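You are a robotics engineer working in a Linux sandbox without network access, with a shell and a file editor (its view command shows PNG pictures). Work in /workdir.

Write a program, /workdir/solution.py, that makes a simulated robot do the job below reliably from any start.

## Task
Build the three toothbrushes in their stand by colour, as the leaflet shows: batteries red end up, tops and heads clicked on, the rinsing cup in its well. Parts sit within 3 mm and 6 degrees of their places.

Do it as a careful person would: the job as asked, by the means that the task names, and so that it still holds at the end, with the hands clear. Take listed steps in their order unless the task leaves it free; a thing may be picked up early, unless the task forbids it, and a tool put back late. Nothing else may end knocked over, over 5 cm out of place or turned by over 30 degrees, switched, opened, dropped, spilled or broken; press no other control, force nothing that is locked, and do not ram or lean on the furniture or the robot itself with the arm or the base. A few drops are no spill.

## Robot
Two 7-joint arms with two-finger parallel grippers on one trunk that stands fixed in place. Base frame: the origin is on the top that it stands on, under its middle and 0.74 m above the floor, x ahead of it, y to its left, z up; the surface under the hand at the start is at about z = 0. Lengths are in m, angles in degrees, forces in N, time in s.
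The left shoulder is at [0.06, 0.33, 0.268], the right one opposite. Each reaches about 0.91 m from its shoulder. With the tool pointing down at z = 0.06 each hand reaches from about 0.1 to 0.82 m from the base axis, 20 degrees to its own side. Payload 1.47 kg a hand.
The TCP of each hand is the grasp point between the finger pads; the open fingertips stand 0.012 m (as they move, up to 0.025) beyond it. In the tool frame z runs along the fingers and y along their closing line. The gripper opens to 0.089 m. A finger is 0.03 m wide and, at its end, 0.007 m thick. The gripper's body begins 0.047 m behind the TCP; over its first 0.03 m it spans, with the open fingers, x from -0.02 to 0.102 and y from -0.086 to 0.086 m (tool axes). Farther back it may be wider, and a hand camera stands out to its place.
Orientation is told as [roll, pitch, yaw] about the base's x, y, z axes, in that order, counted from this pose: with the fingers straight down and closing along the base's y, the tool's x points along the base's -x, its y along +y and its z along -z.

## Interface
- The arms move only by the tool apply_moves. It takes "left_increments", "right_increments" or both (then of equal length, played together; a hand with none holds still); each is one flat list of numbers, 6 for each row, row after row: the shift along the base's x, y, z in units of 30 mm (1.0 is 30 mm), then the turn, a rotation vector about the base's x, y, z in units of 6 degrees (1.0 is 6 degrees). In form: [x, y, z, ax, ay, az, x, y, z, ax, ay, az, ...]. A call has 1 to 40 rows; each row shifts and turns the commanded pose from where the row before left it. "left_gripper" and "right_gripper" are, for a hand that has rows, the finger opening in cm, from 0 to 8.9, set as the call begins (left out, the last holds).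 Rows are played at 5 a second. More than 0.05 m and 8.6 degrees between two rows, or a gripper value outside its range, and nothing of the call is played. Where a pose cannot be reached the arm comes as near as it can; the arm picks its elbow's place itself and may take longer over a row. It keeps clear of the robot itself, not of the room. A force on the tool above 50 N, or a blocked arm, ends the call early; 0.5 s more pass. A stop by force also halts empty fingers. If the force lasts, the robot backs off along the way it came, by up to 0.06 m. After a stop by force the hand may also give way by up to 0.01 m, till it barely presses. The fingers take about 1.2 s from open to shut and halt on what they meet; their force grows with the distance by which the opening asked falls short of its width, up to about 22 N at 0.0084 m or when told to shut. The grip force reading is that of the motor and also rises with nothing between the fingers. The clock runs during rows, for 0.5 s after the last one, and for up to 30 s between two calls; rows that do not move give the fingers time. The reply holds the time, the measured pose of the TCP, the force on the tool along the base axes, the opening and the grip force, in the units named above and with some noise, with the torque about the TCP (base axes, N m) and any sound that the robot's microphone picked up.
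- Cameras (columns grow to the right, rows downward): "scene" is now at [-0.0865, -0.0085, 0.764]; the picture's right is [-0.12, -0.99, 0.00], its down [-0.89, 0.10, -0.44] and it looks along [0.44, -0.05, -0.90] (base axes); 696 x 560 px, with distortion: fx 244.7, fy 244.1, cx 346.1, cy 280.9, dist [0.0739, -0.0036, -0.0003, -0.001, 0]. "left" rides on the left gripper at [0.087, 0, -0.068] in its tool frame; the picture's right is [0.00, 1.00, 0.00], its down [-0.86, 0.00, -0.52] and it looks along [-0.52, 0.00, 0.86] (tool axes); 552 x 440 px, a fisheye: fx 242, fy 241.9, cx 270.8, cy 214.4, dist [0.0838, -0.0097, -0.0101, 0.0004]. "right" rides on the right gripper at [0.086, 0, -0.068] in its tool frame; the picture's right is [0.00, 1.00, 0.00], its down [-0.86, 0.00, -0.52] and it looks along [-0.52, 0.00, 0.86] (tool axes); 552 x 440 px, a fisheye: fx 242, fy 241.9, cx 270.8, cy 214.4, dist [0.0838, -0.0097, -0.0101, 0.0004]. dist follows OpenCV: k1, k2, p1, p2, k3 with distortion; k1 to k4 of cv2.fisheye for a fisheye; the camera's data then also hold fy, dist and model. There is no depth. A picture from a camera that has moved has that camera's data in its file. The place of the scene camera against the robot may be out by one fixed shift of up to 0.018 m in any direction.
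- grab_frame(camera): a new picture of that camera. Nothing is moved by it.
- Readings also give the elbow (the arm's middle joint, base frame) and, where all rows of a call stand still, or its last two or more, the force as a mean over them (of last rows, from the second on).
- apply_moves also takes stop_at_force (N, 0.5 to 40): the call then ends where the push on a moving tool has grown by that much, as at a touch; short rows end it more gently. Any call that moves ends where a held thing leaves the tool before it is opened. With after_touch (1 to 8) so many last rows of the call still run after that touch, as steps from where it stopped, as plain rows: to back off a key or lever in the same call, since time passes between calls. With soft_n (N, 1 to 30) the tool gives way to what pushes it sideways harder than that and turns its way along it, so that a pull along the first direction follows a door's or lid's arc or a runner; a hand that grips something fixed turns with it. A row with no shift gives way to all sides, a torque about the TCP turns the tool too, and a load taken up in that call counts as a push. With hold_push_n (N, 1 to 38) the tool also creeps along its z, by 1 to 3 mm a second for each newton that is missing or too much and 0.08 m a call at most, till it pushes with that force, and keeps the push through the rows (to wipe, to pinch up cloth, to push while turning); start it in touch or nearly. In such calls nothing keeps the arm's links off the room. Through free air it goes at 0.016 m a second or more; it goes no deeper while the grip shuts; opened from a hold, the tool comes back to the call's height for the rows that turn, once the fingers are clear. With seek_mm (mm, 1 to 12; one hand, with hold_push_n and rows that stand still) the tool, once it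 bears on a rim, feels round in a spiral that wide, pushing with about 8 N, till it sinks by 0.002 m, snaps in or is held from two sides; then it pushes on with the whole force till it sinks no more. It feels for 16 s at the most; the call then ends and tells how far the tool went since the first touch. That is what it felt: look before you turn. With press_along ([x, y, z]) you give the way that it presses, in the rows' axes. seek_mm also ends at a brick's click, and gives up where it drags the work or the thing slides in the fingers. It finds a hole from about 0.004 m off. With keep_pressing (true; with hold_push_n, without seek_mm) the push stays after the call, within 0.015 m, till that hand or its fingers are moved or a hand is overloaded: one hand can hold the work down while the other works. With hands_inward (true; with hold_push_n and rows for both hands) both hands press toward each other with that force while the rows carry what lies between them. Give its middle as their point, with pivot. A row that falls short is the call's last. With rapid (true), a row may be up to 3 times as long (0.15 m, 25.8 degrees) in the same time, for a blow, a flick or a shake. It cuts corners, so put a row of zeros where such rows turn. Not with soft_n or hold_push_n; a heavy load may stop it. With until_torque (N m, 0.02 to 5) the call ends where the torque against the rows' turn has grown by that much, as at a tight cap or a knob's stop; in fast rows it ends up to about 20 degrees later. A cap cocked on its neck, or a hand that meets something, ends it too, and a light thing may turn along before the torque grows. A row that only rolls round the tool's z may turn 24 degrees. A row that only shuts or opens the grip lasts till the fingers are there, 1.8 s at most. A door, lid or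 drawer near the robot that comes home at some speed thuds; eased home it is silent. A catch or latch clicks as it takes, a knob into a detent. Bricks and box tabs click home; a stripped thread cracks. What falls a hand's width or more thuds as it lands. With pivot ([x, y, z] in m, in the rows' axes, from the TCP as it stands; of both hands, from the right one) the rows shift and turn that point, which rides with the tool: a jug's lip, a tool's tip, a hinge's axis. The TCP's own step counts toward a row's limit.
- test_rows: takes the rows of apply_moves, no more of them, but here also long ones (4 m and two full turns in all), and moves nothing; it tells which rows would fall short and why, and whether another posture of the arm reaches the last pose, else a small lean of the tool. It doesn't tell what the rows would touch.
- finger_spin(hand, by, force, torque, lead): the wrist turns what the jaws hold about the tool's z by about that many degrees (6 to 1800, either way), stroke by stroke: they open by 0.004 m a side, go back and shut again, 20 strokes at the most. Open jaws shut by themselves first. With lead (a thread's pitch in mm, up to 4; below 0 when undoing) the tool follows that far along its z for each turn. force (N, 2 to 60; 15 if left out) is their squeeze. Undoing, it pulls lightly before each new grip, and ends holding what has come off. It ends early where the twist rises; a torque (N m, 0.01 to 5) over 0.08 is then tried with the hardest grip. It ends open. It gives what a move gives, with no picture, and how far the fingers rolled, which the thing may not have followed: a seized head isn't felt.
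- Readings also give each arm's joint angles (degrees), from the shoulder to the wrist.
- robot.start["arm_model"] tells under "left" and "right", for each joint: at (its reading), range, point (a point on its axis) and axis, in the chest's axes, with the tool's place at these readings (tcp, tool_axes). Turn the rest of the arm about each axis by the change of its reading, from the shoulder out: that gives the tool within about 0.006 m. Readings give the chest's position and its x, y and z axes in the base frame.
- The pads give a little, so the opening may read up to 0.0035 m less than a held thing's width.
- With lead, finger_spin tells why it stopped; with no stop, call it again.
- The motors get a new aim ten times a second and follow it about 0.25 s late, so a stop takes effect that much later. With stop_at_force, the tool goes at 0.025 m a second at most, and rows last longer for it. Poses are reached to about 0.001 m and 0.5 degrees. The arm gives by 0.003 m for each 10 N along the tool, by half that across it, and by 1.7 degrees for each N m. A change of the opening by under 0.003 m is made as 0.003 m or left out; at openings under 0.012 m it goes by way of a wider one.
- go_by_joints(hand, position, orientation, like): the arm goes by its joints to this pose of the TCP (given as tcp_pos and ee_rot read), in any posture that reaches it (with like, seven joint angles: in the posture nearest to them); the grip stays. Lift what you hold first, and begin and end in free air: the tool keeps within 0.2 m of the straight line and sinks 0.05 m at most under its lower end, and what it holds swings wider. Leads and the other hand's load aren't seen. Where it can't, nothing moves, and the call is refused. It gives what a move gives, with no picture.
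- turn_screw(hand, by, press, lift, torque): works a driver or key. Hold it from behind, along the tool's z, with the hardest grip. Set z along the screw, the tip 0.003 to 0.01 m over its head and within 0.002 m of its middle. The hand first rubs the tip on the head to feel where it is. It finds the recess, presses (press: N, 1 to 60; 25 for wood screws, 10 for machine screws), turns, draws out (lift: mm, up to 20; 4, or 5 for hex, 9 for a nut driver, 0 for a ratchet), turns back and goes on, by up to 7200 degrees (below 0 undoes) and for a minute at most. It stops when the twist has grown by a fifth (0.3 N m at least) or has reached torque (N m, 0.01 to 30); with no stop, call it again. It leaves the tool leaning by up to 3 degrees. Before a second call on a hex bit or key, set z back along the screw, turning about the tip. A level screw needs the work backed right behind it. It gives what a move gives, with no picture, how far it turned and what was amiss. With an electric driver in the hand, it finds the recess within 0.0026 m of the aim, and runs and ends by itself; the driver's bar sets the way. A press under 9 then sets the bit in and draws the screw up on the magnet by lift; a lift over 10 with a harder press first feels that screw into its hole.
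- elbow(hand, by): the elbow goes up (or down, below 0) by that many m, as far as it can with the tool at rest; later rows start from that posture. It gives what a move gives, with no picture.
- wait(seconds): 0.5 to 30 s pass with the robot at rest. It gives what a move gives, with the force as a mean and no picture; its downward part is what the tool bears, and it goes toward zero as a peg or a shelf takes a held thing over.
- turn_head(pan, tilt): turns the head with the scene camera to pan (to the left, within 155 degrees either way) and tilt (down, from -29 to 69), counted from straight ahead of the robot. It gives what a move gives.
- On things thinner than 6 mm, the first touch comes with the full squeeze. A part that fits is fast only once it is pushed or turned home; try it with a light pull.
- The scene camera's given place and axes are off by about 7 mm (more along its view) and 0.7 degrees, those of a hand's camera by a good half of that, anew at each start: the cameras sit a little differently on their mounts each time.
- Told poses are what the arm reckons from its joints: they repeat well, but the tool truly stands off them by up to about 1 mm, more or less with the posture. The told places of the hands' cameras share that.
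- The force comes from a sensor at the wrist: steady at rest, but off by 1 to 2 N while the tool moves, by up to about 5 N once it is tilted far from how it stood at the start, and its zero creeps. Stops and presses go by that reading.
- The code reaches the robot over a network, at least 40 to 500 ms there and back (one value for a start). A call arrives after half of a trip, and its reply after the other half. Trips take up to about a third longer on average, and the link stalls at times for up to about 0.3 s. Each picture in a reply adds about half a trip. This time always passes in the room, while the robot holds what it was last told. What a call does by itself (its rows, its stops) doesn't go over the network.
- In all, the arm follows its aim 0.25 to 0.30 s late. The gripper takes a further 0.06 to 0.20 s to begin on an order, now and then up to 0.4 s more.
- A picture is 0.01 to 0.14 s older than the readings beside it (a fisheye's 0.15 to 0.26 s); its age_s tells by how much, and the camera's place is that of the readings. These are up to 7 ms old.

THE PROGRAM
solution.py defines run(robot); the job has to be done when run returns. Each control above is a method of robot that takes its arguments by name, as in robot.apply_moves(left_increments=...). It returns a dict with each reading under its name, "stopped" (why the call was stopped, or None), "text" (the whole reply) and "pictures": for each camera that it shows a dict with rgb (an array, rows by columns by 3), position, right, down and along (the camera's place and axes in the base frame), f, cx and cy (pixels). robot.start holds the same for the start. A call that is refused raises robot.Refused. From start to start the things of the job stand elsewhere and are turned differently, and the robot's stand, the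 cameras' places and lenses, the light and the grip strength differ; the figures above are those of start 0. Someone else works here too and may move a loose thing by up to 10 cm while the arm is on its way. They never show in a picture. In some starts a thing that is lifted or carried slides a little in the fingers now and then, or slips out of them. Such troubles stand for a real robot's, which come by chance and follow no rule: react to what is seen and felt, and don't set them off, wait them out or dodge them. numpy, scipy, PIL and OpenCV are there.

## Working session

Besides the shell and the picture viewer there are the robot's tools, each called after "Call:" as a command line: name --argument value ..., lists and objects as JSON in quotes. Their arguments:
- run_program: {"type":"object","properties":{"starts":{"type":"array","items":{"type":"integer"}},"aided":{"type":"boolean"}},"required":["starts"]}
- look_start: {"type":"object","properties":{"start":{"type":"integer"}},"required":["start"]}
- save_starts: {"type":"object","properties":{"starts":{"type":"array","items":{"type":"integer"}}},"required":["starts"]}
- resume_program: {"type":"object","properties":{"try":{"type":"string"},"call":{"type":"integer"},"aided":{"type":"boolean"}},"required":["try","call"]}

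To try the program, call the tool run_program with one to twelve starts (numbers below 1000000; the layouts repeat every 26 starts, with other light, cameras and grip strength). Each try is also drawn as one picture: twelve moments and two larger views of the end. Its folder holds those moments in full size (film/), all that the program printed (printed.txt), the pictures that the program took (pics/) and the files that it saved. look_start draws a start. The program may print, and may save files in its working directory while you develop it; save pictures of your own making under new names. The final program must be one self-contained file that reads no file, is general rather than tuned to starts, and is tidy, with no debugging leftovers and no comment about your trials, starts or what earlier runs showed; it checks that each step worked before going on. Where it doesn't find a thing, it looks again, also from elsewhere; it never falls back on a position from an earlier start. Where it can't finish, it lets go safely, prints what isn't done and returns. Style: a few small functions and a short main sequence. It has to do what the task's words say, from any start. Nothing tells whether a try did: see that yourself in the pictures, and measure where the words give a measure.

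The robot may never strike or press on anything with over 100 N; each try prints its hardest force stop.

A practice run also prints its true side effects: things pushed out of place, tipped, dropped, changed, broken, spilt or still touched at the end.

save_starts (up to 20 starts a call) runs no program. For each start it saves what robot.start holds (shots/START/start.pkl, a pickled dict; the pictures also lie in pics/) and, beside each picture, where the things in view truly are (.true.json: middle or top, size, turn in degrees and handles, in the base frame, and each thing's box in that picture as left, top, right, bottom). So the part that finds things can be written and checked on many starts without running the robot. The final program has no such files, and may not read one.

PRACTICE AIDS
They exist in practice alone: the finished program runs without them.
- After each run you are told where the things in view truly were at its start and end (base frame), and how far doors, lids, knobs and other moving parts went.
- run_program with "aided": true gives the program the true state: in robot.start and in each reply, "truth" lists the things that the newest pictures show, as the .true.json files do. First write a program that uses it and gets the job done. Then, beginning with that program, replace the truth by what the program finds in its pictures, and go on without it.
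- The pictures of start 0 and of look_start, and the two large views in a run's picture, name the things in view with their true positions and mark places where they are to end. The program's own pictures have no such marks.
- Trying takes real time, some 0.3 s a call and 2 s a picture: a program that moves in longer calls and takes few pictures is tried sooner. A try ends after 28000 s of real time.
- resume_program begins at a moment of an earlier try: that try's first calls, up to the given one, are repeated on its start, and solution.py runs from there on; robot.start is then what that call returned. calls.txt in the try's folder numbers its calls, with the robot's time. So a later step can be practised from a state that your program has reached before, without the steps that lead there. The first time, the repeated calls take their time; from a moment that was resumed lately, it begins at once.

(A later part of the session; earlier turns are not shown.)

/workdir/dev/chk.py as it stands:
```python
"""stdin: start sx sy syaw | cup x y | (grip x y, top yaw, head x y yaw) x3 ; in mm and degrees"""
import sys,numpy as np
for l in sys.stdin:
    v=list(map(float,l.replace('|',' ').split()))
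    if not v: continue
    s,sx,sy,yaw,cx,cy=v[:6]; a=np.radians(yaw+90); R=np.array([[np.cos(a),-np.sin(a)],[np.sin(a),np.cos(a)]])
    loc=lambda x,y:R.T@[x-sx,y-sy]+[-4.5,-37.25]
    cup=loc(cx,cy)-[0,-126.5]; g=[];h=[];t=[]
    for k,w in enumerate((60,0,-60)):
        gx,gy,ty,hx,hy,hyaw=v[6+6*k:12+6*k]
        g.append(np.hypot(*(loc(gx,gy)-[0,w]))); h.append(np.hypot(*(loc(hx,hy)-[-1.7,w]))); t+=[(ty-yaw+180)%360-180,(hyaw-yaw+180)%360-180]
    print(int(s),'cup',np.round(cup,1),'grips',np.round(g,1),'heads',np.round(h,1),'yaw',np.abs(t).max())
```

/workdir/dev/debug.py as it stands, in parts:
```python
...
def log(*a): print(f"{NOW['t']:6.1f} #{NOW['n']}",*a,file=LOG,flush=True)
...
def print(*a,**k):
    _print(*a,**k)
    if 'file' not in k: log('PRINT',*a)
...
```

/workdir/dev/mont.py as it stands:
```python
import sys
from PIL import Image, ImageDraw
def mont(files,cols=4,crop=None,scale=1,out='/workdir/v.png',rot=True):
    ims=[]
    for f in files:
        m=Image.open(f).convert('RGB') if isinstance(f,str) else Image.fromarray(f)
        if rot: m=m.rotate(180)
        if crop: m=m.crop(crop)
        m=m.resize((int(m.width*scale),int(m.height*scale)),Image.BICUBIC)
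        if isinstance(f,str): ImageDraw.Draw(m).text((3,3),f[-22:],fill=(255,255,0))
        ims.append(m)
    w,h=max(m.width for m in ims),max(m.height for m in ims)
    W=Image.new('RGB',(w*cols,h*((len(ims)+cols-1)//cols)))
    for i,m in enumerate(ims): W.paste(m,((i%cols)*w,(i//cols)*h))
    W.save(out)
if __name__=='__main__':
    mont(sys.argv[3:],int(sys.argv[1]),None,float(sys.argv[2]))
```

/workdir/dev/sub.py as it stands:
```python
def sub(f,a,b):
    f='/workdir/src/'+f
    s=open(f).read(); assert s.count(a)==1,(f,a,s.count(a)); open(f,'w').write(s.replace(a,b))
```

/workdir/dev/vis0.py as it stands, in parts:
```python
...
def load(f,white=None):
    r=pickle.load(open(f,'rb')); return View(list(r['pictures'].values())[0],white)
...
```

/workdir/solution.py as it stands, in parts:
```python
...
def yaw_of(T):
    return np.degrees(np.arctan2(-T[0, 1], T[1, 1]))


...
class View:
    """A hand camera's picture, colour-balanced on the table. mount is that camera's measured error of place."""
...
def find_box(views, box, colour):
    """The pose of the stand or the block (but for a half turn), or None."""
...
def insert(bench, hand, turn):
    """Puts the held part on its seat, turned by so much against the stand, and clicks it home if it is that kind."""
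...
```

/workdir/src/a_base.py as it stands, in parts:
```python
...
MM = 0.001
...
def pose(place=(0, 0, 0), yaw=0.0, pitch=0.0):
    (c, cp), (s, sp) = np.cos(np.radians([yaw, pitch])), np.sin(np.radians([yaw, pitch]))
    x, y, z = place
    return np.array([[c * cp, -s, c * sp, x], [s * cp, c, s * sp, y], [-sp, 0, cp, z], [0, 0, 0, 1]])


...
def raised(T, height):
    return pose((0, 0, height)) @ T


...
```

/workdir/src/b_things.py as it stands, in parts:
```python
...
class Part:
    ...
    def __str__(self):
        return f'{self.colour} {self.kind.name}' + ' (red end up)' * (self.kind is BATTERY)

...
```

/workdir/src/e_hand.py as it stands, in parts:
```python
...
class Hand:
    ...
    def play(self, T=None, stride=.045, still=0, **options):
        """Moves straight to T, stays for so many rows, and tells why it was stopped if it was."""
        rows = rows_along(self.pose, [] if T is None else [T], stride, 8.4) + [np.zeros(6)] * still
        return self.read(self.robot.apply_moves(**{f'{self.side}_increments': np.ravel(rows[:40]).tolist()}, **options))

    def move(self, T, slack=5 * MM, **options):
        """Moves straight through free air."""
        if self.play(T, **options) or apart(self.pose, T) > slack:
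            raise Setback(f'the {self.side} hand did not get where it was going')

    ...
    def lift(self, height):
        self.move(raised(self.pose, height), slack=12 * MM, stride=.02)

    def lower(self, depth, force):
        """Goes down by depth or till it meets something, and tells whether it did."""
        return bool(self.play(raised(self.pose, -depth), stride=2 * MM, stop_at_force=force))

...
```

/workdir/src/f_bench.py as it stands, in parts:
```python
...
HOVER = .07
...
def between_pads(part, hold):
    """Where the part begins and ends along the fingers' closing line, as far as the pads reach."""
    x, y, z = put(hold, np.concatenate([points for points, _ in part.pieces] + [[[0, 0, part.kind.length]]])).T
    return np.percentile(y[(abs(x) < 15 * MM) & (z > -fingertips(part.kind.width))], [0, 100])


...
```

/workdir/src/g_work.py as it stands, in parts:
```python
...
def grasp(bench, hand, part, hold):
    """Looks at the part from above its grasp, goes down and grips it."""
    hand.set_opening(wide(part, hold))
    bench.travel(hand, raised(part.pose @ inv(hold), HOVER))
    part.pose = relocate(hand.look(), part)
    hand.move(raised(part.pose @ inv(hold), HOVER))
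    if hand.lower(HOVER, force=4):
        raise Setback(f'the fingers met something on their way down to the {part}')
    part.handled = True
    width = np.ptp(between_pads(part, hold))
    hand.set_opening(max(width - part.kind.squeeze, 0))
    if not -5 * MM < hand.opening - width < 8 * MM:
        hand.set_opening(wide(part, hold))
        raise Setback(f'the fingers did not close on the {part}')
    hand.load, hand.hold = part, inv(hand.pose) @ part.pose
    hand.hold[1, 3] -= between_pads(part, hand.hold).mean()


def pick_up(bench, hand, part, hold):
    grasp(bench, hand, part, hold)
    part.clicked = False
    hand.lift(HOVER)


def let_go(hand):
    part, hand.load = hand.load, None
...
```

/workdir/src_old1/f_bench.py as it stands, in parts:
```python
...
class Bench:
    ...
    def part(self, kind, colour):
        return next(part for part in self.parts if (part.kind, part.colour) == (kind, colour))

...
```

View /workdir/v.png

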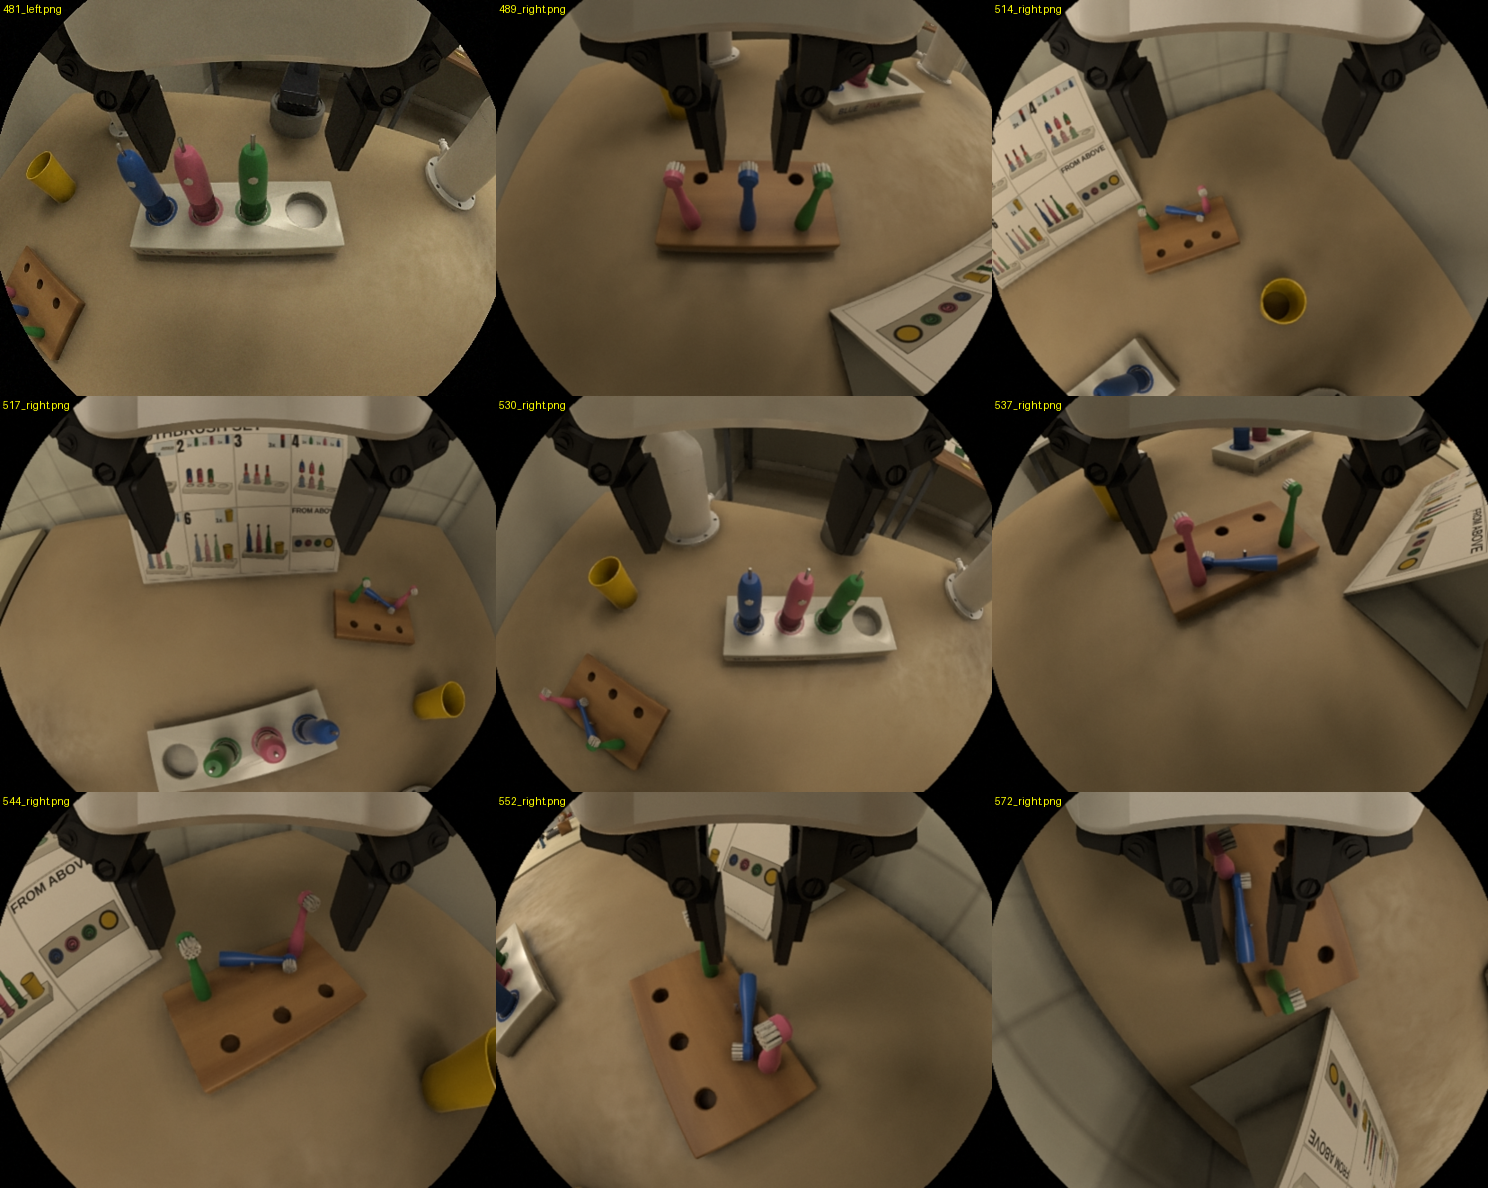

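```bash
cd /workdir && cat > dev/t47.py <<'EOF'
import sys,json,glob,re,numpy as np
sys.path.insert(0,'/workdir')
from PIL import Image
import solution as S
d=sys.argv[1]; lo=int(sys.argv[2])
fs=sorted(glob.glob(d+'/pics/*_[lr]*.png'),key=lambda f:int(f.split('/')[-1].split('_')[0]))
times=[l.split()[:2] for l in open(d+'/calls.txt') if 'grab' in l]
fs=[f for f in fs if not f.split('/')[-1].startswith('000')]
for f,(c,t) in zip(fs,times):
    n=int(f.split('/')[-1].split('_')[0])
    if n<lo or 'left' in f: continue
    p=json.load(open(f[:-4]+'.json')); p['rgb']=np.array(Image.open(f).convert('RGB'))
    v=S.View(p,np.eye(4))
    T=S.find_box([v],S.BLOCK,'wood')
    print(n,c,t,None if T is None else (np.round(T[:2,3],3),round(S.yaw_of(T))), 'cam',np.round(p['position'],2))
EOF
python3 dev/t47.py runs/045_start2023 470
```

```text
489 439 775.1 None cam [ 0.56 -0.32  0.2 ]
514 463 816.9 (array([ 0.449, -0.302]), 171) cam [ 0.27 -0.32  0.37]
517 466 820.3 (array([ 0.446, -0.305]), 171) cam [ 0.27 -0.06  0.37]
520 469 824.9 (array([ 0.448, -0.305]), 171) cam [ 0.42 -0.07  0.37]
523 472 828.3 (array([ 0.45 , -0.301]), 171) cam [ 0.41 -0.44  0.37]
530 478 845.0 (array([ 0.449, -0.307]), 171) cam [ 0.39 -0.11  0.32]
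537 485 854.5 None cam [ 0.59 -0.4   0.19]
544 492 863.5 (array([ 0.45 , -0.302]), 171) cam [ 0.38 -0.23  0.19]
552 500 881.5 (array([ 0.445, -0.303]), 171) cam [ 0.43 -0.38  0.18]
572 519 924.7 None cam [ 0.6  -0.37  0.21]
595 541 958.0 (array([ 0.571, -0.356]), 175) cam [ 0.27 -0.32  0.37]
598 544 962.0 (array([ 0.551, -0.358]), 176) cam [ 0.27 -0.06  0.37]
601 547 967.5 (array([ 0.571, -0.361]), 174) cam [ 0.42 -0.07  0.37]
604 550 970.8 None cam [ 0.41 -0.44  0.37]
610 556 985.9 (array([ 0.57 , -0.362]), 174) cam [ 0.39 -0.11  0.32]
618 563 995.7 (array([ 0.564, -0.359]), 175) cam [ 0.66 -0.32  0.19]
625 570 1006.4 (array([ 0.567, -0.356]), 175) cam [ 0.52 -0.45  0.19]
633 578 1023.3 None cam [ 0.64 -0.29  0.19]
653 597 1064.5 None cam [ 0.44 -0.36  0.21]
665 609 1083.5 None cam [ 0.68 -0.42  0.2 ]
685 628 1111.0 (array([ 0.412, -0.352]), 172) cam [ 0.27 -0.32  0.37]
688 631 1114.2 (array([ 0.408, -0.355]), 173) cam [ 0.27 -0.06  0.37]
691 634 1118.8 (array([ 0.41 , -0.356]), 172) cam [ 0.42 -0.07  0.37]
694 637 1122.3 (array([ 0.411, -0.353]), 172) cam [ 0.41 -0.44  0.37]
708 651 1148.9 None cam [ 0.52 -0.42  0.2 ]
717 659 1167.1 (array([ 0.409, -0.356]), 173) cam [ 0.16 -0.11  0.3 ]
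724 666 1175.2 (array([ 0.409, -0.356]), 173) cam [ 0.16 -0.1   0.28]
735 677 1191.8 (array([ 0.409, -0.356]), 173) cam [ 0.16 -0.11  0.32]
744 686 1205.3 (array([ 0.406, -0.357]), 171) cam [ 0.53 -0.32  0.2 ]
754 695 1225.1 (array([ 0.408, -0.356]), 173) cam [ 0.14 -0.05  0.3 ]
789 730 1281.9 (array([ 0.413, -0.353]), 172) cam [ 0.27 -0.32  0.37]
792 733 1285.4 (array([ 0.408, -0.355]), 173) cam [ 0.27 -0.06  0.37]
796 736 1290.1 (array([ 0.409, -0.356]), 173) cam [ 0.42 -0.07  0.37]
799 739 1294.1 (array([ 0.411, -0.353]), 173) cam [ 0.41 -0.44  0.37]
823 763 1337.6 None cam [0.44 0.   0.18]
831 771 1354.3 (array([ 0.412, -0.359]), 173) cam [ 0.31 -0.    0.3 ]
842 781 1365.6 (array([ 0.411, -0.359]), 173) cam [ 0.31 -0.01  0.28]
856 795 1385.4 (array([ 0.411, -0.359]), 173) cam [ 0.31 -0.    0.32]
875 814 1416.1 (array([ 0.41 , -0.352]), 173) cam [ 0.27 -0.32  0.37]
878 817 1419.5 (array([ 0.408, -0.355]), 173) cam [ 0.27 -0.06  0.37]
881 820 1424.2 (array([ 0.409, -0.355]), 173) cam [ 0.42 -0.07  0.37]
884 823 1427.4 (array([ 0.411, -0.353]), 173) cam [ 0.41 -0.44  0.37]
891 829 1440.6 (array([ 0.409, -0.357]), 173) cam [ 0.39 -0.11  0.32]
898 836 1449.5 (array([ 0.406, -0.353]), 172) cam [ 0.57 -0.41  0.19]
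905 843 1458.4 None cam [ 0.32 -0.31  0.19]
913 851 1474.9 (array([ 0.428, -0.345]), 177) cam [ 0.4  -0.47  0.11]
934 871 1522.5 (array([ 0.563, -0.416]), 66) cam [ 0.56 -0.36  0.19]
952 889 1547.9 (array([ 0.561, -0.415]), 66) cam [ 0.27 -0.32  0.37]
955 892 1551.9 (array([ 0.557, -0.417]), 66) cam [ 0.27 -0.06  0.37]
958 895 1557.3 (array([ 0.56 , -0.419]), 66) cam [ 0.42 -0.07  0.37]
961 898 1560.7 None cam [ 0.41 -0.44  0.37]
967 904 1573.8 (array([ 0.56 , -0.421]), 66) cam [ 0.39 -0.11  0.32]
974 911 1583.7 (array([ 0.556, -0.415]), 66) cam [ 0.7  -0.35  0.19]
982 918 1595.1 (array([ 0.559, -0.415]), 66) cam [ 0.44 -0.41  0.19]
990 926 1615.2 (array([ 0.556, -0.412]), 66) cam [ 0.51 -0.44  0.13]
1009 945 1658.3 None cam [ 0.44 -0.28  0.19]
1018 953 1672.3 (array([ 0.561, -0.415]), 66) cam [ 0.43 -0.37  0.18]
1026 961 1689.6 None cam [ 0.34 -0.12  0.3 ]
1036 971 1700.7 None cam [ 0.34 -0.12  0.28]
1049 984 1719.4 None cam [ 0.34 -0.12  0.32]
1058 993 1733.8 None cam [ 0.37 -0.4   0.18]
1068 1003 1754.2 (array([ 0.559, -0.406]), 70) cam [0.26 0.13 0.18]
1080 1014 1770.6 (array([ 0.566, -0.428]), 66) cam [0.26 0.13 0.19]
1089 1023 1782.5 (array([ 0.56, -0.42]), 66) cam [ 0.39 -0.11  0.32]
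```

```bash
cd /workdir && cp solution.py final_v3.py && cat build.sh buildd.sh && cat dev/debug.py && cat dev/drops.py && cat dev/dropkinds.py && cat dev/sub.py && grep -n DEBUG_ src/*.py
```

```text
#!/bin/bash
cd /workdir; cat src/*.py dev/debug.py > solution.py; python3 -m py_compile solution.py; date
#!/bin/bash
cd /workdir; cat src/*.py dev/debug.py dev/dropkinds.py dev/drops.py > solution.py; python3 -m py_compile solution.py; date


# ================= development only
import pickle, time
LOG=open('log.txt','w'); TRUTH={}; NOW={'t':0,'n':0,'pic':0}; RECORD=[]
def log(*a): print(f"{NOW['t']:6.1f} #{NOW['n']}",*a,file=LOG,flush=True)
def f1(v,k=1e3): return '('+' '.join(f'{x*k:.1f}' for x in np.ravel(v))+')'
class Spy:
    def __init__(s,r): s._r=r; s.start=r.start; s.Refused=r.Refused
    def __getattr__(s,name):
        def call(**kw):
            NOW['n']+=1; t0=NOW['t']+min(30,time.process_time()-NOW.get('cpu',0))
            try: r=getattr(s._r,name)(**kw)
            except s.Refused as e: log('REFUSED',name,str(e)[:200]); raise
            NOW['t']=r.get('t',t0); NOW['cpu']=time.process_time()
            if name=='go_by_joints':
                h=kw['hand']+'_joint angles'; extra=r['t']-t0-1.13-.0196*abs(np.subtract(r[h],NOW.get(h,s.start[h]))).max()
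                if extra>1.5: log(f'   slow hop {extra:.1f}',NOW.get(h),r[h])
            for h in('left_joint angles','right_joint angles'):
                if h in r: NOW[h]=r[h]
            if r.get('truth'): TRUTH['now']=r['truth']
            if name=='grab_frame': NOW['pic']=NOW['n']
            if name=='go_by_joints' and abs(np.subtract(r[kw['hand']+'_joint angles'],kw['like'])).max()>35: log('   unlike',np.round(kw['like']),np.round(r[kw['hand']+'_joint angles']))
            if name=='test_rows':
                if 'every row is in reach' not in r['text']: log('   test:',r['text'][:170].replace('\n',' '))
            elif name!='grab_frame':
                odd=[l for l in r['text'].split('\n') if not l.startswith(('left_','right_','chest','head','t:','left joints','right joints','truth'))]
                odd=[l for l in odd if 'by as much as was asked' not in l and not l.startswith(('hardest press','stops so far'))]
                if odd: log('   txt:',' | '.join(odd)[:230])
                for h in('left','right'):
                    J=r[h+'_joint angles']
                    if (r[h+'_elbow'][2]<.33 or abs(J[4])>110 or J[5]<10) and (h+'_increments' in kw) and not NOW.get('odd'): log('   posture',h,r[h+'_elbow'],np.round(J)); NOW['odd']=1
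            return r
        return call
NAME={'grip':'brush grip','top':'motor top','head':'brush head','cup':'cup','battery':'battery'}
def true_of(part,T):
    c=put(T,np.array([0,0,part.kind.length/2]))
    L=[t for t in TRUTH.get('now',[]) if NAME[part.kind.name] in t['name'] and (part.kind in(BATTERY,CUP) or part.colour in t['name'])]
    if not L: return '',None
    t=min(L,key=lambda t:norm(c-t['centre'])); e=np.array(t['centre'])-c
    if part.kind is HEAD: e=e+T[:3,0]*.0025
    y=f" dyaw {wrapped(t['yaw']+90-yaw_of(T)):.0f}" if part.kind.mark is not None and upright(T) else ''
    return f"true-est {f1(e)} tilt {t['tilt']}{y}",e
def DEBUG_plan(part,cost,hand,hold,T):
    NOW['odd']=0
    a,b=part.pose@inv(hold),T@inv(hold)
    log(f'PLAN {part} {hand.side} cost {cost:.1f} from {f1(a[:3,3],1e2)} tw {hand.arm.twist(a):.0f} p {pitch_of(a):.0f} to {f1(b[:3,3],1e2)} tw {hand.arm.twist(b):.0f} p {pitch_of(b):.0f}')
def DEBUG_seen(tag,part,T,score,*more):
    log(f'  {tag} {part} {score:.2f}',*[f'{m:.2f}' for m in more],f1(T[:3,3]),true_of(part,T)[0])
    RECORD.append(dict(tag=tag,pic=NOW['pic'],kind=part.kind.name,colour=part.colour,T=T,score=score,truth=TRUTH.get('now')))
def DEBUG_held(hand,tag,view,T,match):
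    s,e=true_of(hand.load,T)
    log(f'  held {match:.2f} o {hand.opening*1e3:.1f} slid {f1((T-hand.held)[:3,3])}',s)
    RECORD.append(dict(tag=tag,pic=NOW['pic'],kind=hand.load.kind.name,colour=hand.load.colour,T=hand.held,hand=hand.pose,hold=hand.hold.copy(),score=match,truth=TRUTH.get('now')))
def DEBUG_stand(bench,T,score):
    log(f'  stand {score:.2f}',f1((T-bench.stand)[:2,3]),f'{wrapped(yaw_of(T)-yaw_of(bench.stand)):.1f}')
    RECORD.append(dict(tag='stand',pic=NOW['pic'],T=T,T0=bench.stand,score=score,truth=TRUTH.get('now')))
def DEBUG_foot(hand,tag):
    log(f'  {tag} foot {f1(hand.held[:3,3])} Fz {hand.support} o {hand.opening*1e3:.1f}')
_run=run; _Bench=Bench; _print=print; BENCH=[]
def Bench(robot): BENCH.append(_Bench(robot)); return BENCH[-1]
def print(*a,**k):
    _print(*a,**k)
    if 'file' not in k: log('PRINT',*a)
def run(robot):
    t=time.process_time()
    try: _run(Spy(robot))
    finally:
        log('cpu',round(time.process_time()-t)); b=BENCH[-1]
        pickle.dump(dict(record=RECORD,mounts={h.side:h.mount for h in b.hands},stand=b.stand),open('record.pkl','wb'))
def DEBUG_fallen(part,T,score):
    if T is not None: log(f'  fallen {part} {score:.2f} taken {part.pose is T}',f1(T[:3,3]),f1(slope_of(T),1),true_of(part,T)[0])
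    if part.pose is not None and part.pose is not T: log(f'  found {part}',f1(part.pose[:3,3]),f1(slope_of(part.pose),1),true_of(part,part.pose)[0])
def DEBUG_slid(hand,g): log(f'  net slide {(hand.hold-g)[2,3]*1e3:.1f}')

# ---- injected drops (development only)
DROPS={}
_pick=pick_up
def pick_up(bench,hand,part,hold):
    if not DROPS:
        rng=np.random.default_rng(int(abs(hand.robot.start['left_tcp_pos'][0]*1e4+hand.robot.start['right_tcp_pos'][1]*1e5)))
        for k,c in DROPKINDS:
            DROPS[k,c or COLOURS[rng.integers(3)]]=rng.choice([0,.3,.5,.7,.85])
    _pick(bench,hand,part,hold)
    share=DROPS.pop((part.kind.name,part.colour),None); DROPS[0]=0
    if share is not None:
        if share:
            way=bench.way(hand,hand.pose,raised(pose(bench.seat(part)[:3,3],yaw_of(hand.pose)),.15),boxes_of(hand.opening,hand.load,hand.hold))
            if way: hand.move(way[0]); hand.swing(hand.arm.posture(way[int(share*30)]))
        log('DROP',part,share,f1(hand.held[:3,3]))
        hand.robot.apply_moves(**{f'{hand.side}_increments':[0.]*18,f'{hand.side}_gripper':part.kind.width*100+1.0})
        hand.set_opening(0); hand.set_opening(0)
DROPKINDS=[('head','blue'),('head','green')]
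def sub(f,a,b):
    f='/workdir/src/'+f
    s=open(f).read(); assert s.count(a)==1,(f,a,s.count(a)); open(f,'w').write(s.replace(a,b))
src/e_hand.py:146:        DEBUG_held(self, 'over', view, T, match)
src/f_bench.py:183:        DEBUG_fallen(part, T, score)
src/f_bench.py:208:        DEBUG_stand(self, T, match)
src/f_bench.py:219:        DEBUG_seen('seated', part, T, match, tinted)
src/f_bench.py:228:            DEBUG_seen('faced', top, front, shown)
src/f_bench.py:238:        DEBUG_seen('faced', head, head.pose, likeness)
src/f_bench.py:246:    DEBUG_seen('relocated', part, T, score)
src/f_bench.py:347:            DEBUG_plan(part, cost, hand, hold, T)
src/g_work.py:41:    DEBUG_foot(hand, 'set')
src/g_work.py:66:    DEBUG_foot(hand, 'lowered')
src/g_work.py:70:            DEBUG_foot(hand, 'sought')
src/g_work.py:81:    DEBUG_foot(hand, 'felt')
src/g_work.py:84:    DEBUG_slid(hand, gripped)
src/g_work.py:95:        DEBUG_foot(hand, 'lowered')
src/g_work.py:122:            DEBUG_foot(hand, 'pressed')
```

```bash
cd /workdir && python3 dev/chk.py <<'EOF'
2012 328 119 -89 | 335 29 | 329 216 -90 327 216 -88 331 157 -87 329 157 -88 332 97 -86 331 97 -87
2013 281 50 -92 | 282 -40 | 288 148 -91 287 148 -92 286 88 -92 285 88 -92 285 28 -91 283 28 -92
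2014 381 -57 38 | 449 3 | 302 -114 38 303 -115 39 348 -76 38 349 -77 38 396 -39 39 397 -40 38
2015 231 -13 -164 | 146 -43 | 327 10 -163 326 12 -164 269 -7 -165 268 -5 -164 211 -23 -163 211 -22 -164
2016 269 14 8 | 358 30 | 172 4 7 172 2 9 232 12 9 232 11 11 290 20 10 291 19 8
2017 298 160 117 | 253 239 | 338 71 116 340 72 117 311 125 118 312 126 117 283 178 117 285 179 117
2018 231 1 79 | 244 91 | 208 -93 77 210 -94 79 219 -35 78 221 -35 80 230 24 79 232 24 79
2019 230 -27 -37 | 305 -78 | 154 34 -38 153 33 -37 202 -2 -37 201 -3 -37 250 -38 -36 249 -39 -37
2020 321 -47 -9 | 411 -56 | 225 -28 -8 225 -30 -8 284 -37 -9 284 -39 -10 344 -46 -9 344 -47 -9
2022 248 46 42 | 313 110 | 173 -15 42 174 -16 42 218 25 43 219 24 42 263 65 43 264 64 42
2023 235 -46 106 | 206 40 | 257 -140 103 258 -140 106 241 -82 105 242 -82 109 225 -24 105 226 -24 104
2024 234 54 -153 | 155 10 | 323 95 -153 322 97 -153 269 68 -151 269 70 -153 216 41 -152 215 43 -154
EOF
cd runs/045_start2023/pics; python3 /workdir/dev/mont.py 3 0.9 633_right.png 653_right.png 665_right.png 898_right.png 913_right.png 934_right.png
```

```text
2012 cup [ 0.9 -0.9] grips [1.8 1.1 1.1] heads [2.1 1.3 0.7] yaw 3.0
2013 cup [-0.4 -0.7] grips [1.3 1.2 0.9] heads [0.9 0.9 0.8] yaw 1.0
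2014 cup [ 0.9 -1.3] grips [0.8 1.  0.5] heads [0.5 1.2 0.8] yaw 1.0
2015 cup [ 0.9 -0.7] grips [1.4 1.  0.9] heads [1.2 0.6 1.1] yaw 1.0
2016 cup [-1.  -1.1] grips [0.9 1.4 1.9] heads [1.3 0.7 0.9] yaw 3.0
2017 cup [-0.3 -1.6] grips [0.3 0.3 0.7] heads [0.4 0.6 0.2] yaw 1.0
2018 cup [-0.1 -1.6] grips [0.6 0.6 0.9] heads [0.3 0.1 0.6] yaw 2.0
2019 cup [-0.1 -1.3] grips [1.5 1.4 1.3] heads [1.3 1.1 1. ] yaw 1.0
2020 cup [ 0.7 -1. ] grips [0.9 1.  0.2] heads [1.1 0.9 0.8] yaw 1.0
2022 cup [-0.4 -1.9] grips [0.8 0.9 1.2] heads [1.  1.  1.2] yaw 1.0
2023 cup [-0.3 -1.4] grips [0.9 1.  1.5] heads [1.1 0.8 0.9] yaw 3.0
2024 cup [-1.2 -1.1] grips [0.9 1.1 1.4] heads [1.3 1.7 1.8] yaw 2.0
```

View /workdir/v.png

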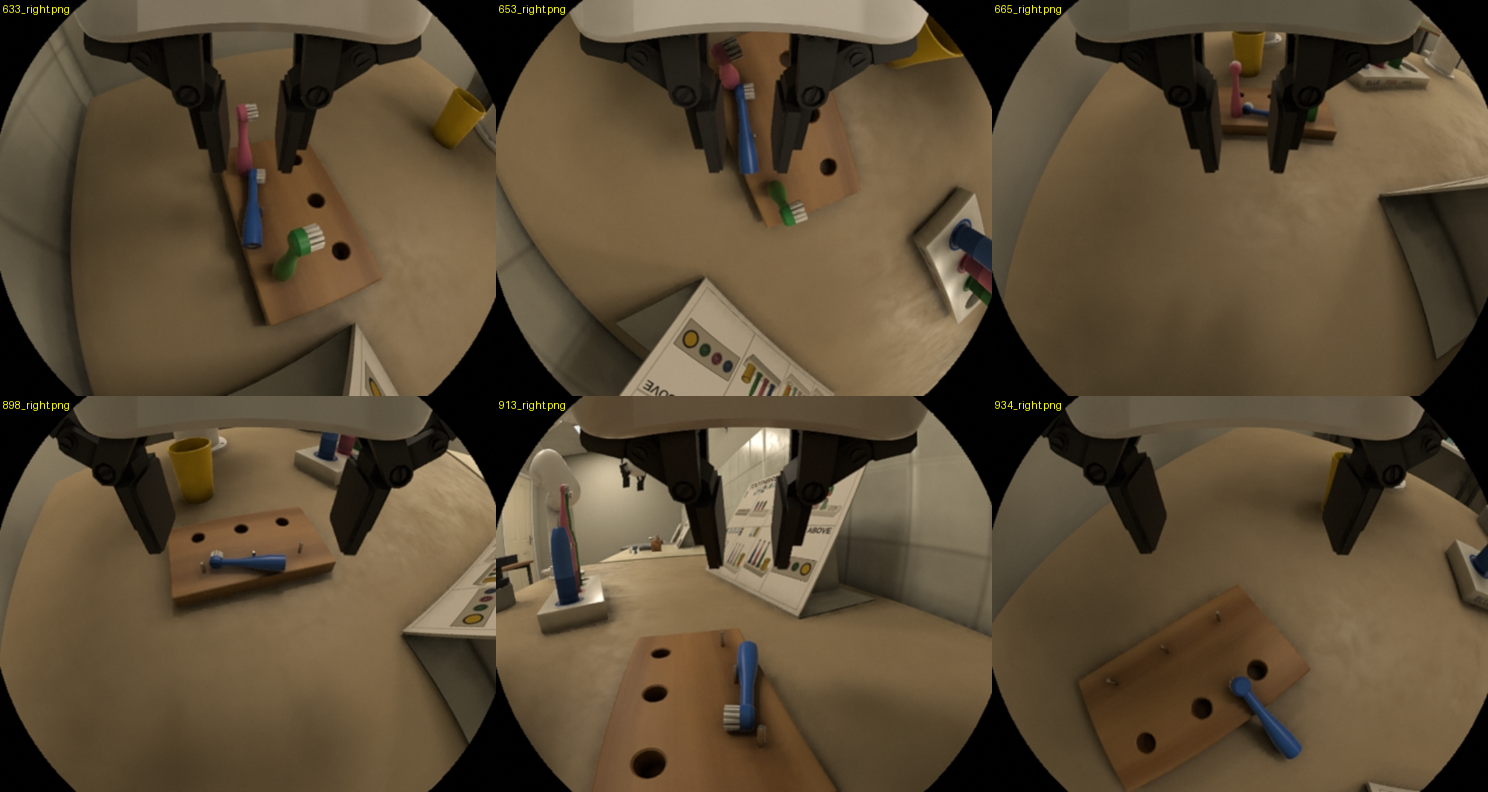

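```bash
cd /workdir/dev && python3 - <<'EOF'
from sub import sub
sub('g_work.py','''    hand.move(raised(part.pose @ inv(hold), HOVER))
    if hand.lower(HOVER, force=4):''','''    DEBUG_weight(hand, 'before')
    hand.move(raised(part.pose @ inv(hold), HOVER))
    if hand.lower(HOVER, force=4):''')
sub('g_work.py','''    part.clicked = False
    hand.lift(HOVER)
''','''    part.clicked = False
    DEBUG_weight(hand, 'gripped')
    hand.lift(HOVER)
    DEBUG_weight(hand, 'lifted')
''')
open('debug.py','a').write('''
def DEBUG_weight(hand,tag):
    if tag=='before': NOW['w0']=hand.support; return
    if tag=='gripped': NOW['w1']=hand.support; NOW['o1']=hand.opening; hand.move(raised(hand.pose,.02),slack=12*MM,stride=.02,still=3); NOW['w2']=hand.support; hand.pose=hand.pose.copy(); return
    a=hand.support; hand.play(still=3)
    log(f"  WEIGHT {hand.load} o {NOW['o1']*1e3:.1f} want {np.ptp(between_pads(hand.load,hand.hold))*1e3:.1f} gripped {NOW['w0']-NOW['w1']:.2f} at2 {NOW['w0']-NOW['w2']:.2f} up {NOW['w0']-a:.2f} still {NOW['w0']-hand.support:.2f}")
''')
EOF
cd .. && ./build.sh
```

```text
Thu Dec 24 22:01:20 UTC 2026
```

Call:
run_program --starts '[2023,2019]' --aided true

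```text
start 2023: the program ran to its end; ended at 1654 s after 969 calls; force stops 0; side effects: none; picture: runs/046_start2023/film.png
truly, at the start (base frame, m): toothbrush stand middle [0.235, -0.046, 0.015], turned 106.0 degrees; rinsing cup middle [0.264, -0.375, 0.041], turned 64.0 degrees; blue brush grip middle [0.428, 0.286, 0.037], turned 15.0 degrees; battery middle [0.375, -0.126, 0.025], turned -95.0 degrees; pink brush grip middle [0.487, 0.164, 0.037], turned 138.0 degrees; battery middle [0.388, -0.027, 0.025], turned 152.0 degrees; green brush grip middle [0.308, 0.388, 0.037], turned 119.0 degrees; battery middle [0.364, 0.081, 0.025], turned -160.0 degrees; blue motor top middle [0.415, 0.169, 0.037], turned -50.0 degrees; blue brush head middle [0.473, -0.304, 0.054], turned -98.0 degrees; pink motor top middle [0.452, 0.073, 0.014], turned -145.0 degrees; pink brush head middle [0.466, -0.354, 0.054], turned -98.0 degrees; green motor top middle [0.324, 0.237, 0.014], turned 1.0 degrees; green brush head middle [0.48, -0.255, 0.054], turned -98.0 degrees; leaflet middle [0.639, -0.028, 0.133], turned -85.0 degrees; parts block middle [0.447, -0.301, 0.016], turned -98.0 degrees
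truly, at the end (base frame, m): toothbrush stand middle [0.235, -0.046, 0.015], turned 106.0 degrees; rinsing cup middle [0.207, 0.04, 0.051], turned 139.0 degrees; blue brush grip middle [0.257, -0.141, 0.047], turned -45.0 degrees; pink brush grip middle [0.241, -0.082, 0.047], turned 90.0 degrees; green brush grip middle [0.225, -0.024, 0.047], turned 44.0 degrees; blue motor top middle [0.257, -0.141, 0.113], turned 105.0 degrees; blue brush head middle [0.258, -0.141, 0.171], turned 106.0 degrees; pink motor top middle [0.241, -0.082, 0.113], turned 106.0 degrees; pink brush head middle [0.242, -0.082, 0.171], turned 105.0 degrees; green motor top middle [0.225, -0.024, 0.113], turned 106.0 degrees; green brush head middle [0.227, -0.024, 0.171], turned 105.0 degrees; parts block middle [0.446, -0.302, 0.016], turned -99.0 degrees
the blue grip slipped out of the fingers; looking again
the pink top slipped out of the fingers; looking again
the pink head has slid in the fingers and may have turned; looking again
the green head has slid in the fingers and may have turned; looking again
the green head has slid in the fingers and may have turned; looking again
the toothbrushes are built and the cup is in its well

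start 2019: the program ran to its end; ended at 1356 s after 816 calls; force stops 0; side effects: none; picture: runs/046_start2019/film.png
truly, at the start (base frame, m): toothbrush stand middle [0.23, -0.027, 0.015], turned -37.0 degrees; rinsing cup middle [0.185, -0.378, 0.041], turned -91.0 degrees; blue brush grip middle [0.44, 0.195, 0.037], turned 126.0 degrees; battery middle [0.473, 0.06, 0.025], turned -56.0 degrees; pink brush grip middle [0.302, 0.299, 0.037], turned 150.0 degrees; battery middle [0.45, -0.11, 0.025], turned 64.0 degrees; green brush grip middle [0.483, -0.017, 0.037], turned -119.0 degrees; battery middle [0.467, -0.329, 0.025], turned -87.0 degrees; blue motor top middle [0.552, 0.199, 0.014], turned -98.0 degrees; blue brush head middle [0.439, -0.311, 0.054], turned -106.0 degrees; pink motor top middle [0.36, 0.129, 0.014], turned -167.0 degrees; pink brush head middle [0.426, -0.359, 0.054], turned -106.0 degrees; green motor top middle [0.372, 0.212, 0.014], turned -112.0 degrees; green brush head middle [0.453, -0.263, 0.054], turned -106.0 degrees; parts block middle [0.414, -0.304, 0.016], turned -106.0 degrees; leaflet middle [0.666, -0.09, 0.133], turned -87.0 degrees
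truly, at the end (base frame, m): toothbrush stand middle [0.23, -0.027, 0.015], turned -37.0 degrees; rinsing cup middle [0.305, -0.078, 0.051], turned -83.0 degrees; blue brush grip middle [0.154, 0.034, 0.047], turned 77.0 degrees; pink brush grip middle [0.202, -0.001, 0.047], turned 81.0 degrees; green brush grip middle [0.251, -0.038, 0.047], turned -138.0 degrees; blue motor top middle [0.154, 0.034, 0.113], turned -37.0 degrees; blue brush head middle [0.153, 0.033, 0.171], turned -36.0 degrees; pink motor top middle [0.202, -0.001, 0.113], turned -37.0 degrees; pink brush head middle [0.201, -0.003, 0.171], turned -36.0 degrees; green motor top middle [0.251, -0.038, 0.113], turned -36.0 degrees; green brush head middle [0.25, -0.039, 0.171], turned -36.0 degrees; parts block middle [0.414, -0.303, 0.016], turned -106.0 degrees
the blue grip slipped out of the fingers; looking again
the toothbrushes are built and the cup is in its well
```

```bash
cd /workdir && grep -h WEIGHT runs/046_start20*/log.txt | sed 's/ (red end up)//' | cut -c12-; cat > solution.py <<'EOF'
def run(robot):
    r=robot.start
    def show(tag,r): print(tag,r['right_tcp_pos'],r['right_wrist_force'],r['right_torque'],r['right_opening'],r['right_gripper_force'],r.get('heard'))
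    show('start',r)
    for k in range(7):
        r=robot.apply_moves(right_increments=[0,0,1/3,0,0,0]+[0]*18); show('up',r)
    r=robot.grab_frame(camera='right'); print([t for t in r['truth'] if 'block' in t['name'] or 'blue brush head' in t['name']])
    r=robot.apply_moves(right_increments=[0,0,-1/15,0,0,0]*35,stop_at_force=4); show('down',r)
    r=robot.apply_moves(right_increments=[0]*24,right_gripper=2.6); show('open',r)
    r=robot.apply_moves(right_increments=[0,0,2/3,0,0,0]*4+[0]*18); show('up',r)
    r=robot.grab_frame(camera='right'); print([t for t in r['truth'] if 'block' in t['name'] or 'blue brush head' in t['name']])
EOF
```

```text
  WEIGHT blue grip o 29.6 want 29.6 gripped -0.20 at2 0.40 up 0.70 still 0.70
   WEIGHT blue grip o 29.3 want 29.7 gripped -0.50 at2 -0.10 up -0.30 still -0.20
   WEIGHT blue grip o 29.6 want 29.7 gripped 0.10 at2 0.60 up 0.50 still 0.40
   WEIGHT blue grip o 29.6 want 29.6 gripped -2.40 at2 0.50 up 0.50 still 0.50
   WEIGHT pink grip o 28.9 want 29.6 gripped -0.20 at2 0.80 up 1.00 still 0.90
   WEIGHT green grip o 30.0 want 29.6 gripped -2.50 at2 0.30 up 0.10 still 0.00
   WEIGHT blue battery o 14.4 want 14.0 gripped -0.10 at2 0.10 up 0.20 still -0.10
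   WEIGHT pink battery o 14.1 want 14.0 gripped -0.50 at2 -0.10 up -0.10 still -0.10
   WEIGHT green battery o 14.1 want 14.0 gripped -0.10 at2 0.40 up 0.60 still 0.30
   WEIGHT blue top o 30.0 want 29.2 gripped 0.50 at2 1.10 up 1.10 still 1.00
   WEIGHT blue top o 29.6 want 28.9 gripped -0.20 at2 0.40 up 0.60 still 0.60
   WEIGHT blue top o 30.0 want 28.4 gripped -0.50 at2 0.20 up 0.00 still 0.20
   WEIGHT pink top o 30.0 want 29.2 gripped 0.40 at2 1.20 up 1.00 still 0.80
   WEIGHT pink top o 30.0 want 28.9 gripped 0.30 at2 0.60 up 0.40 still 0.30
   WEIGHT green top o 30.0 want 29.2 gripped -0.30 at2 0.30 up 0.20 still 0.30
   WEIGHT green top o 30.0 want 28.8 gripped -1.20 at2 0.40 up 0.00 still 0.50
   WEIGHT blue head o 13.7 want 13.8 gripped -0.20 at2 0.00 up -0.20 still 0.00
   WEIGHT pink head o 13.1 want 13.8 gripped 0.00 at2 0.40 up 0.10 still 0.00
   WEIGHT green head o 13.7 want 13.8 gripped -0.10 at2 0.20 up 0.40 still 0.40
   WEIGHT yellow cup o 56.0 want 58.1 gripped 0.00 at2 0.60 up 0.80 still 0.70
   WEIGHT blue grip o 28.8 want 29.6 gripped -0.60 at2 0.00 up 0.30 still 0.20
   WEIGHT pink grip o 29.1 want 29.5 gripped -0.90 at2 0.10 up -0.10 still 0.00
   WEIGHT green grip o 30.0 want 29.7 gripped 0.00 at2 0.40 up 0.80 still 0.60
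   WEIGHT blue battery o 14.0 want 14.0 gripped 0.20 at2 0.50 up 0.40 still 0.40
   WEIGHT pink battery o 14.0 want 14.0 gripped -0.20 at2 0.20 up 0.10 still 0.10
   WEIGHT green battery o 14.0 want 14.0 gripped 0.00 at2 0.60 up 0.60 still 0.70
   WEIGHT blue top o 30.0 want 28.9 gripped 0.10 at2 0.60 up 0.90 still 1.00
   WEIGHT pink top o 30.0 want 29.2 gripped -0.30 at2 -0.10 up 0.10 still 0.50
   WEIGHT pink top o 29.6 want 28.3 gripped -0.60 at2 0.40 up 0.30 still 0.20
   WEIGHT pink top o 29.6 want 28.3 gripped -0.70 at2 0.10 up 0.20 still 0.20
   WEIGHT green top o 30.0 want 29.1 gripped -1.00 at2 -0.20 up -0.40 still -0.20
   WEIGHT green top o 30.0 want 28.9 gripped -0.50 at2 0.20 up 0.60 still 0.40
   WEIGHT blue head o 13.6 want 13.8 gripped 0.10 at2 0.50 up 0.50 still 0.30
   WEIGHT pink head o 13.2 want 13.8 gripped -0.30 at2 0.10 up 0.20 still 0.10
   WEIGHT pink head o 13.6 want 13.8 gripped -0.20 at2 0.00 up 0.00 still 0.10
   WEIGHT green head o 13.2 want 13.8 gripped -0.30 at2 0.20 up 0.10 still 0.10
   WEIGHT green head o 13.6 want 13.8 gripped -0.30 at2 -0.30 up -0.20 still -0.10
   WEIGHT green head o 13.6 want 13.8 gripped -0.20 at2 -0.10 up 0.00 still 0.10
   WEIGHT yellow cup o 56.0 want 58.1 gripped -0.30 at2 0.50 up 0.50 still 0.40
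```

Call:
resume_program --try "045_start2023" --call 503 --aided true

```text
start 2023: the program ran to its end; ended at 915 s after 12 calls; force stops 0; side effects: none; picture: runs/047_start2023/film.png
truly, at the start (base frame, m): toothbrush stand middle [0.235, -0.046, 0.015], turned 106.0 degrees; rinsing cup middle [0.264, -0.375, 0.041], turned 64.0 degrees; blue brush grip middle [0.428, 0.286, 0.037], turned 15.0 degrees; battery middle [0.375, -0.126, 0.025], turned -95.0 degrees; pink brush grip middle [0.487, 0.164, 0.037], turned 138.0 degrees; battery middle [0.388, -0.027, 0.025], turned 152.0 degrees; green brush grip middle [0.308, 0.388, 0.037], turned 119.0 degrees; battery middle [0.364, 0.081, 0.025], turned -160.0 degrees; blue motor top middle [0.415, 0.169, 0.037], turned -50.0 degrees; blue brush head middle [0.473, -0.304, 0.054], turned -98.0 degrees; pink motor top middle [0.452, 0.073, 0.014], turned -145.0 degrees; pink brush head middle [0.466, -0.354, 0.054], turned -98.0 degrees; green motor top middle [0.324, 0.237, 0.014], turned 1.0 degrees; green brush head middle [0.48, -0.255, 0.054], turned -98.0 degrees; leaflet middle [0.639, -0.028, 0.133], turned -85.0 degrees; parts block middle [0.447, -0.301, 0.016], turned -98.0 degrees
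truly, at the end (base frame, m): toothbrush stand middle [0.235, -0.046, 0.015], turned 106.0 degrees; rinsing cup middle [0.264, -0.375, 0.041], turned 64.0 degrees; blue brush grip middle [0.257, -0.14, 0.047], turned -44.0 degrees; battery middle [0.225, -0.025, 0.071], turned -69.0 degrees; pink brush grip middle [0.24, -0.083, 0.047], turned 93.0 degrees; battery middle [0.256, -0.14, 0.071], turned 154.0 degrees; green brush grip middle [0.224, -0.024, 0.047], turned 45.0 degrees; battery middle [0.24, -0.083, 0.071], turned -161.0 degrees; blue motor top middle [0.257, -0.14, 0.113], turned 102.0 degrees; blue brush head middle [0.48, -0.318, 0.025], turned 4.0 degrees; pink motor top middle [0.24, -0.083, 0.113], turned 105.0 degrees; pink brush head middle [0.468, -0.358, 0.054], turned -104.0 degrees; green motor top middle [0.224, -0.024, 0.113], turned 104.0 degrees; green brush head middle [0.486, -0.26, 0.054], turned -101.0 degrees; parts block middle [0.451, -0.304, 0.016], turned -101.0 degrees; leaflet middle [0.639, -0.028, 0.133], turned -85.0 degrees
start [0.4842, -0.3109, 0.0469] [-0.6, 0.2, 0.3] [0.05, 0.01, 0.0] 0.0149 24.8 None
up [0.4843, -0.311, 0.0563] [-0.3, -0.3, -2.3] [0.03, -0.11, 0.0] 0.0149 24.6 None
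up [0.4843, -0.3107, 0.0664] [-0.2, -0.2, -2.2] [0.01, -0.1, -0.01] 0.0149 25.0 None
up [0.4847, -0.3109, 0.0769] [-0.3, -0.2, -2.2] [0.01, -0.1, -0.01] 0.0149 25.1 None
up [0.4844, -0.3108, 0.0866] [-0.1, 0.0, -2.2] [-0.01, -0.09, 0.0] 0.0149 24.8 None
up [0.4847, -0.3107, 0.0966] [-0.4, -0.2, -2.1] [0.01, -0.12, -0.01] 0.0149 24.8 None
up [0.4841, -0.311, 0.1063] [-0.1, -0.1, -2.3] [0.01, -0.08, -0.02] 0.0149 24.4 None
up [0.4844, -0.311, 0.1167] [-0.3, -0.2, -2.2] [0.02, -0.1, -0.01] 0.0149 25.2 None
[{'name': 'blue brush head', 'centre': [0.479, -0.318, 0.095], 'size': [0.015, 0.018, 0.073], 'yaw': -40.0, 'tilt': 90, 'foot_top_z': [0.088, 0.103]}, {'name': 'parts block', 'centre': [0.451, -0.305, 0.085], 'size': [0.17, 0.1, 0.032], 'yaw': -100.0, 'tilt': 2, 'foot_top_z': [0.067, 0.103]}]
down [0.4849, -0.3109, 0.0471] [-0.4, -0.4, -0.3] [0.04, -0.02, 0.0] 0.0149 24.7 None
open [0.4849, -0.311, 0.0471] [-0.4, -0.1, 0.0] [0.01, -0.07, -0.01] 0.026 0.1 None
up [0.4846, -0.3107, 0.1269] [-0.3, -0.1, 0.2] [0.02, -0.05, -0.02] 0.026 0.0 None
[{'name': 'blue brush head', 'centre': [0.48, -0.318, 0.025], 'size': [0.015, 0.018, 0.073], 'yaw': 4.0, 'tilt': 91, 'foot_top_z': [0.017, 0.033]}, {'name': 'parts block', 'centre': [0.451, -0.304, 0.016], 'size': [0.17, 0.1, 0.032], 'yaw': -101.0, 'tilt': 0, 'foot_top_z': [0.0, 0.032]}]
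```

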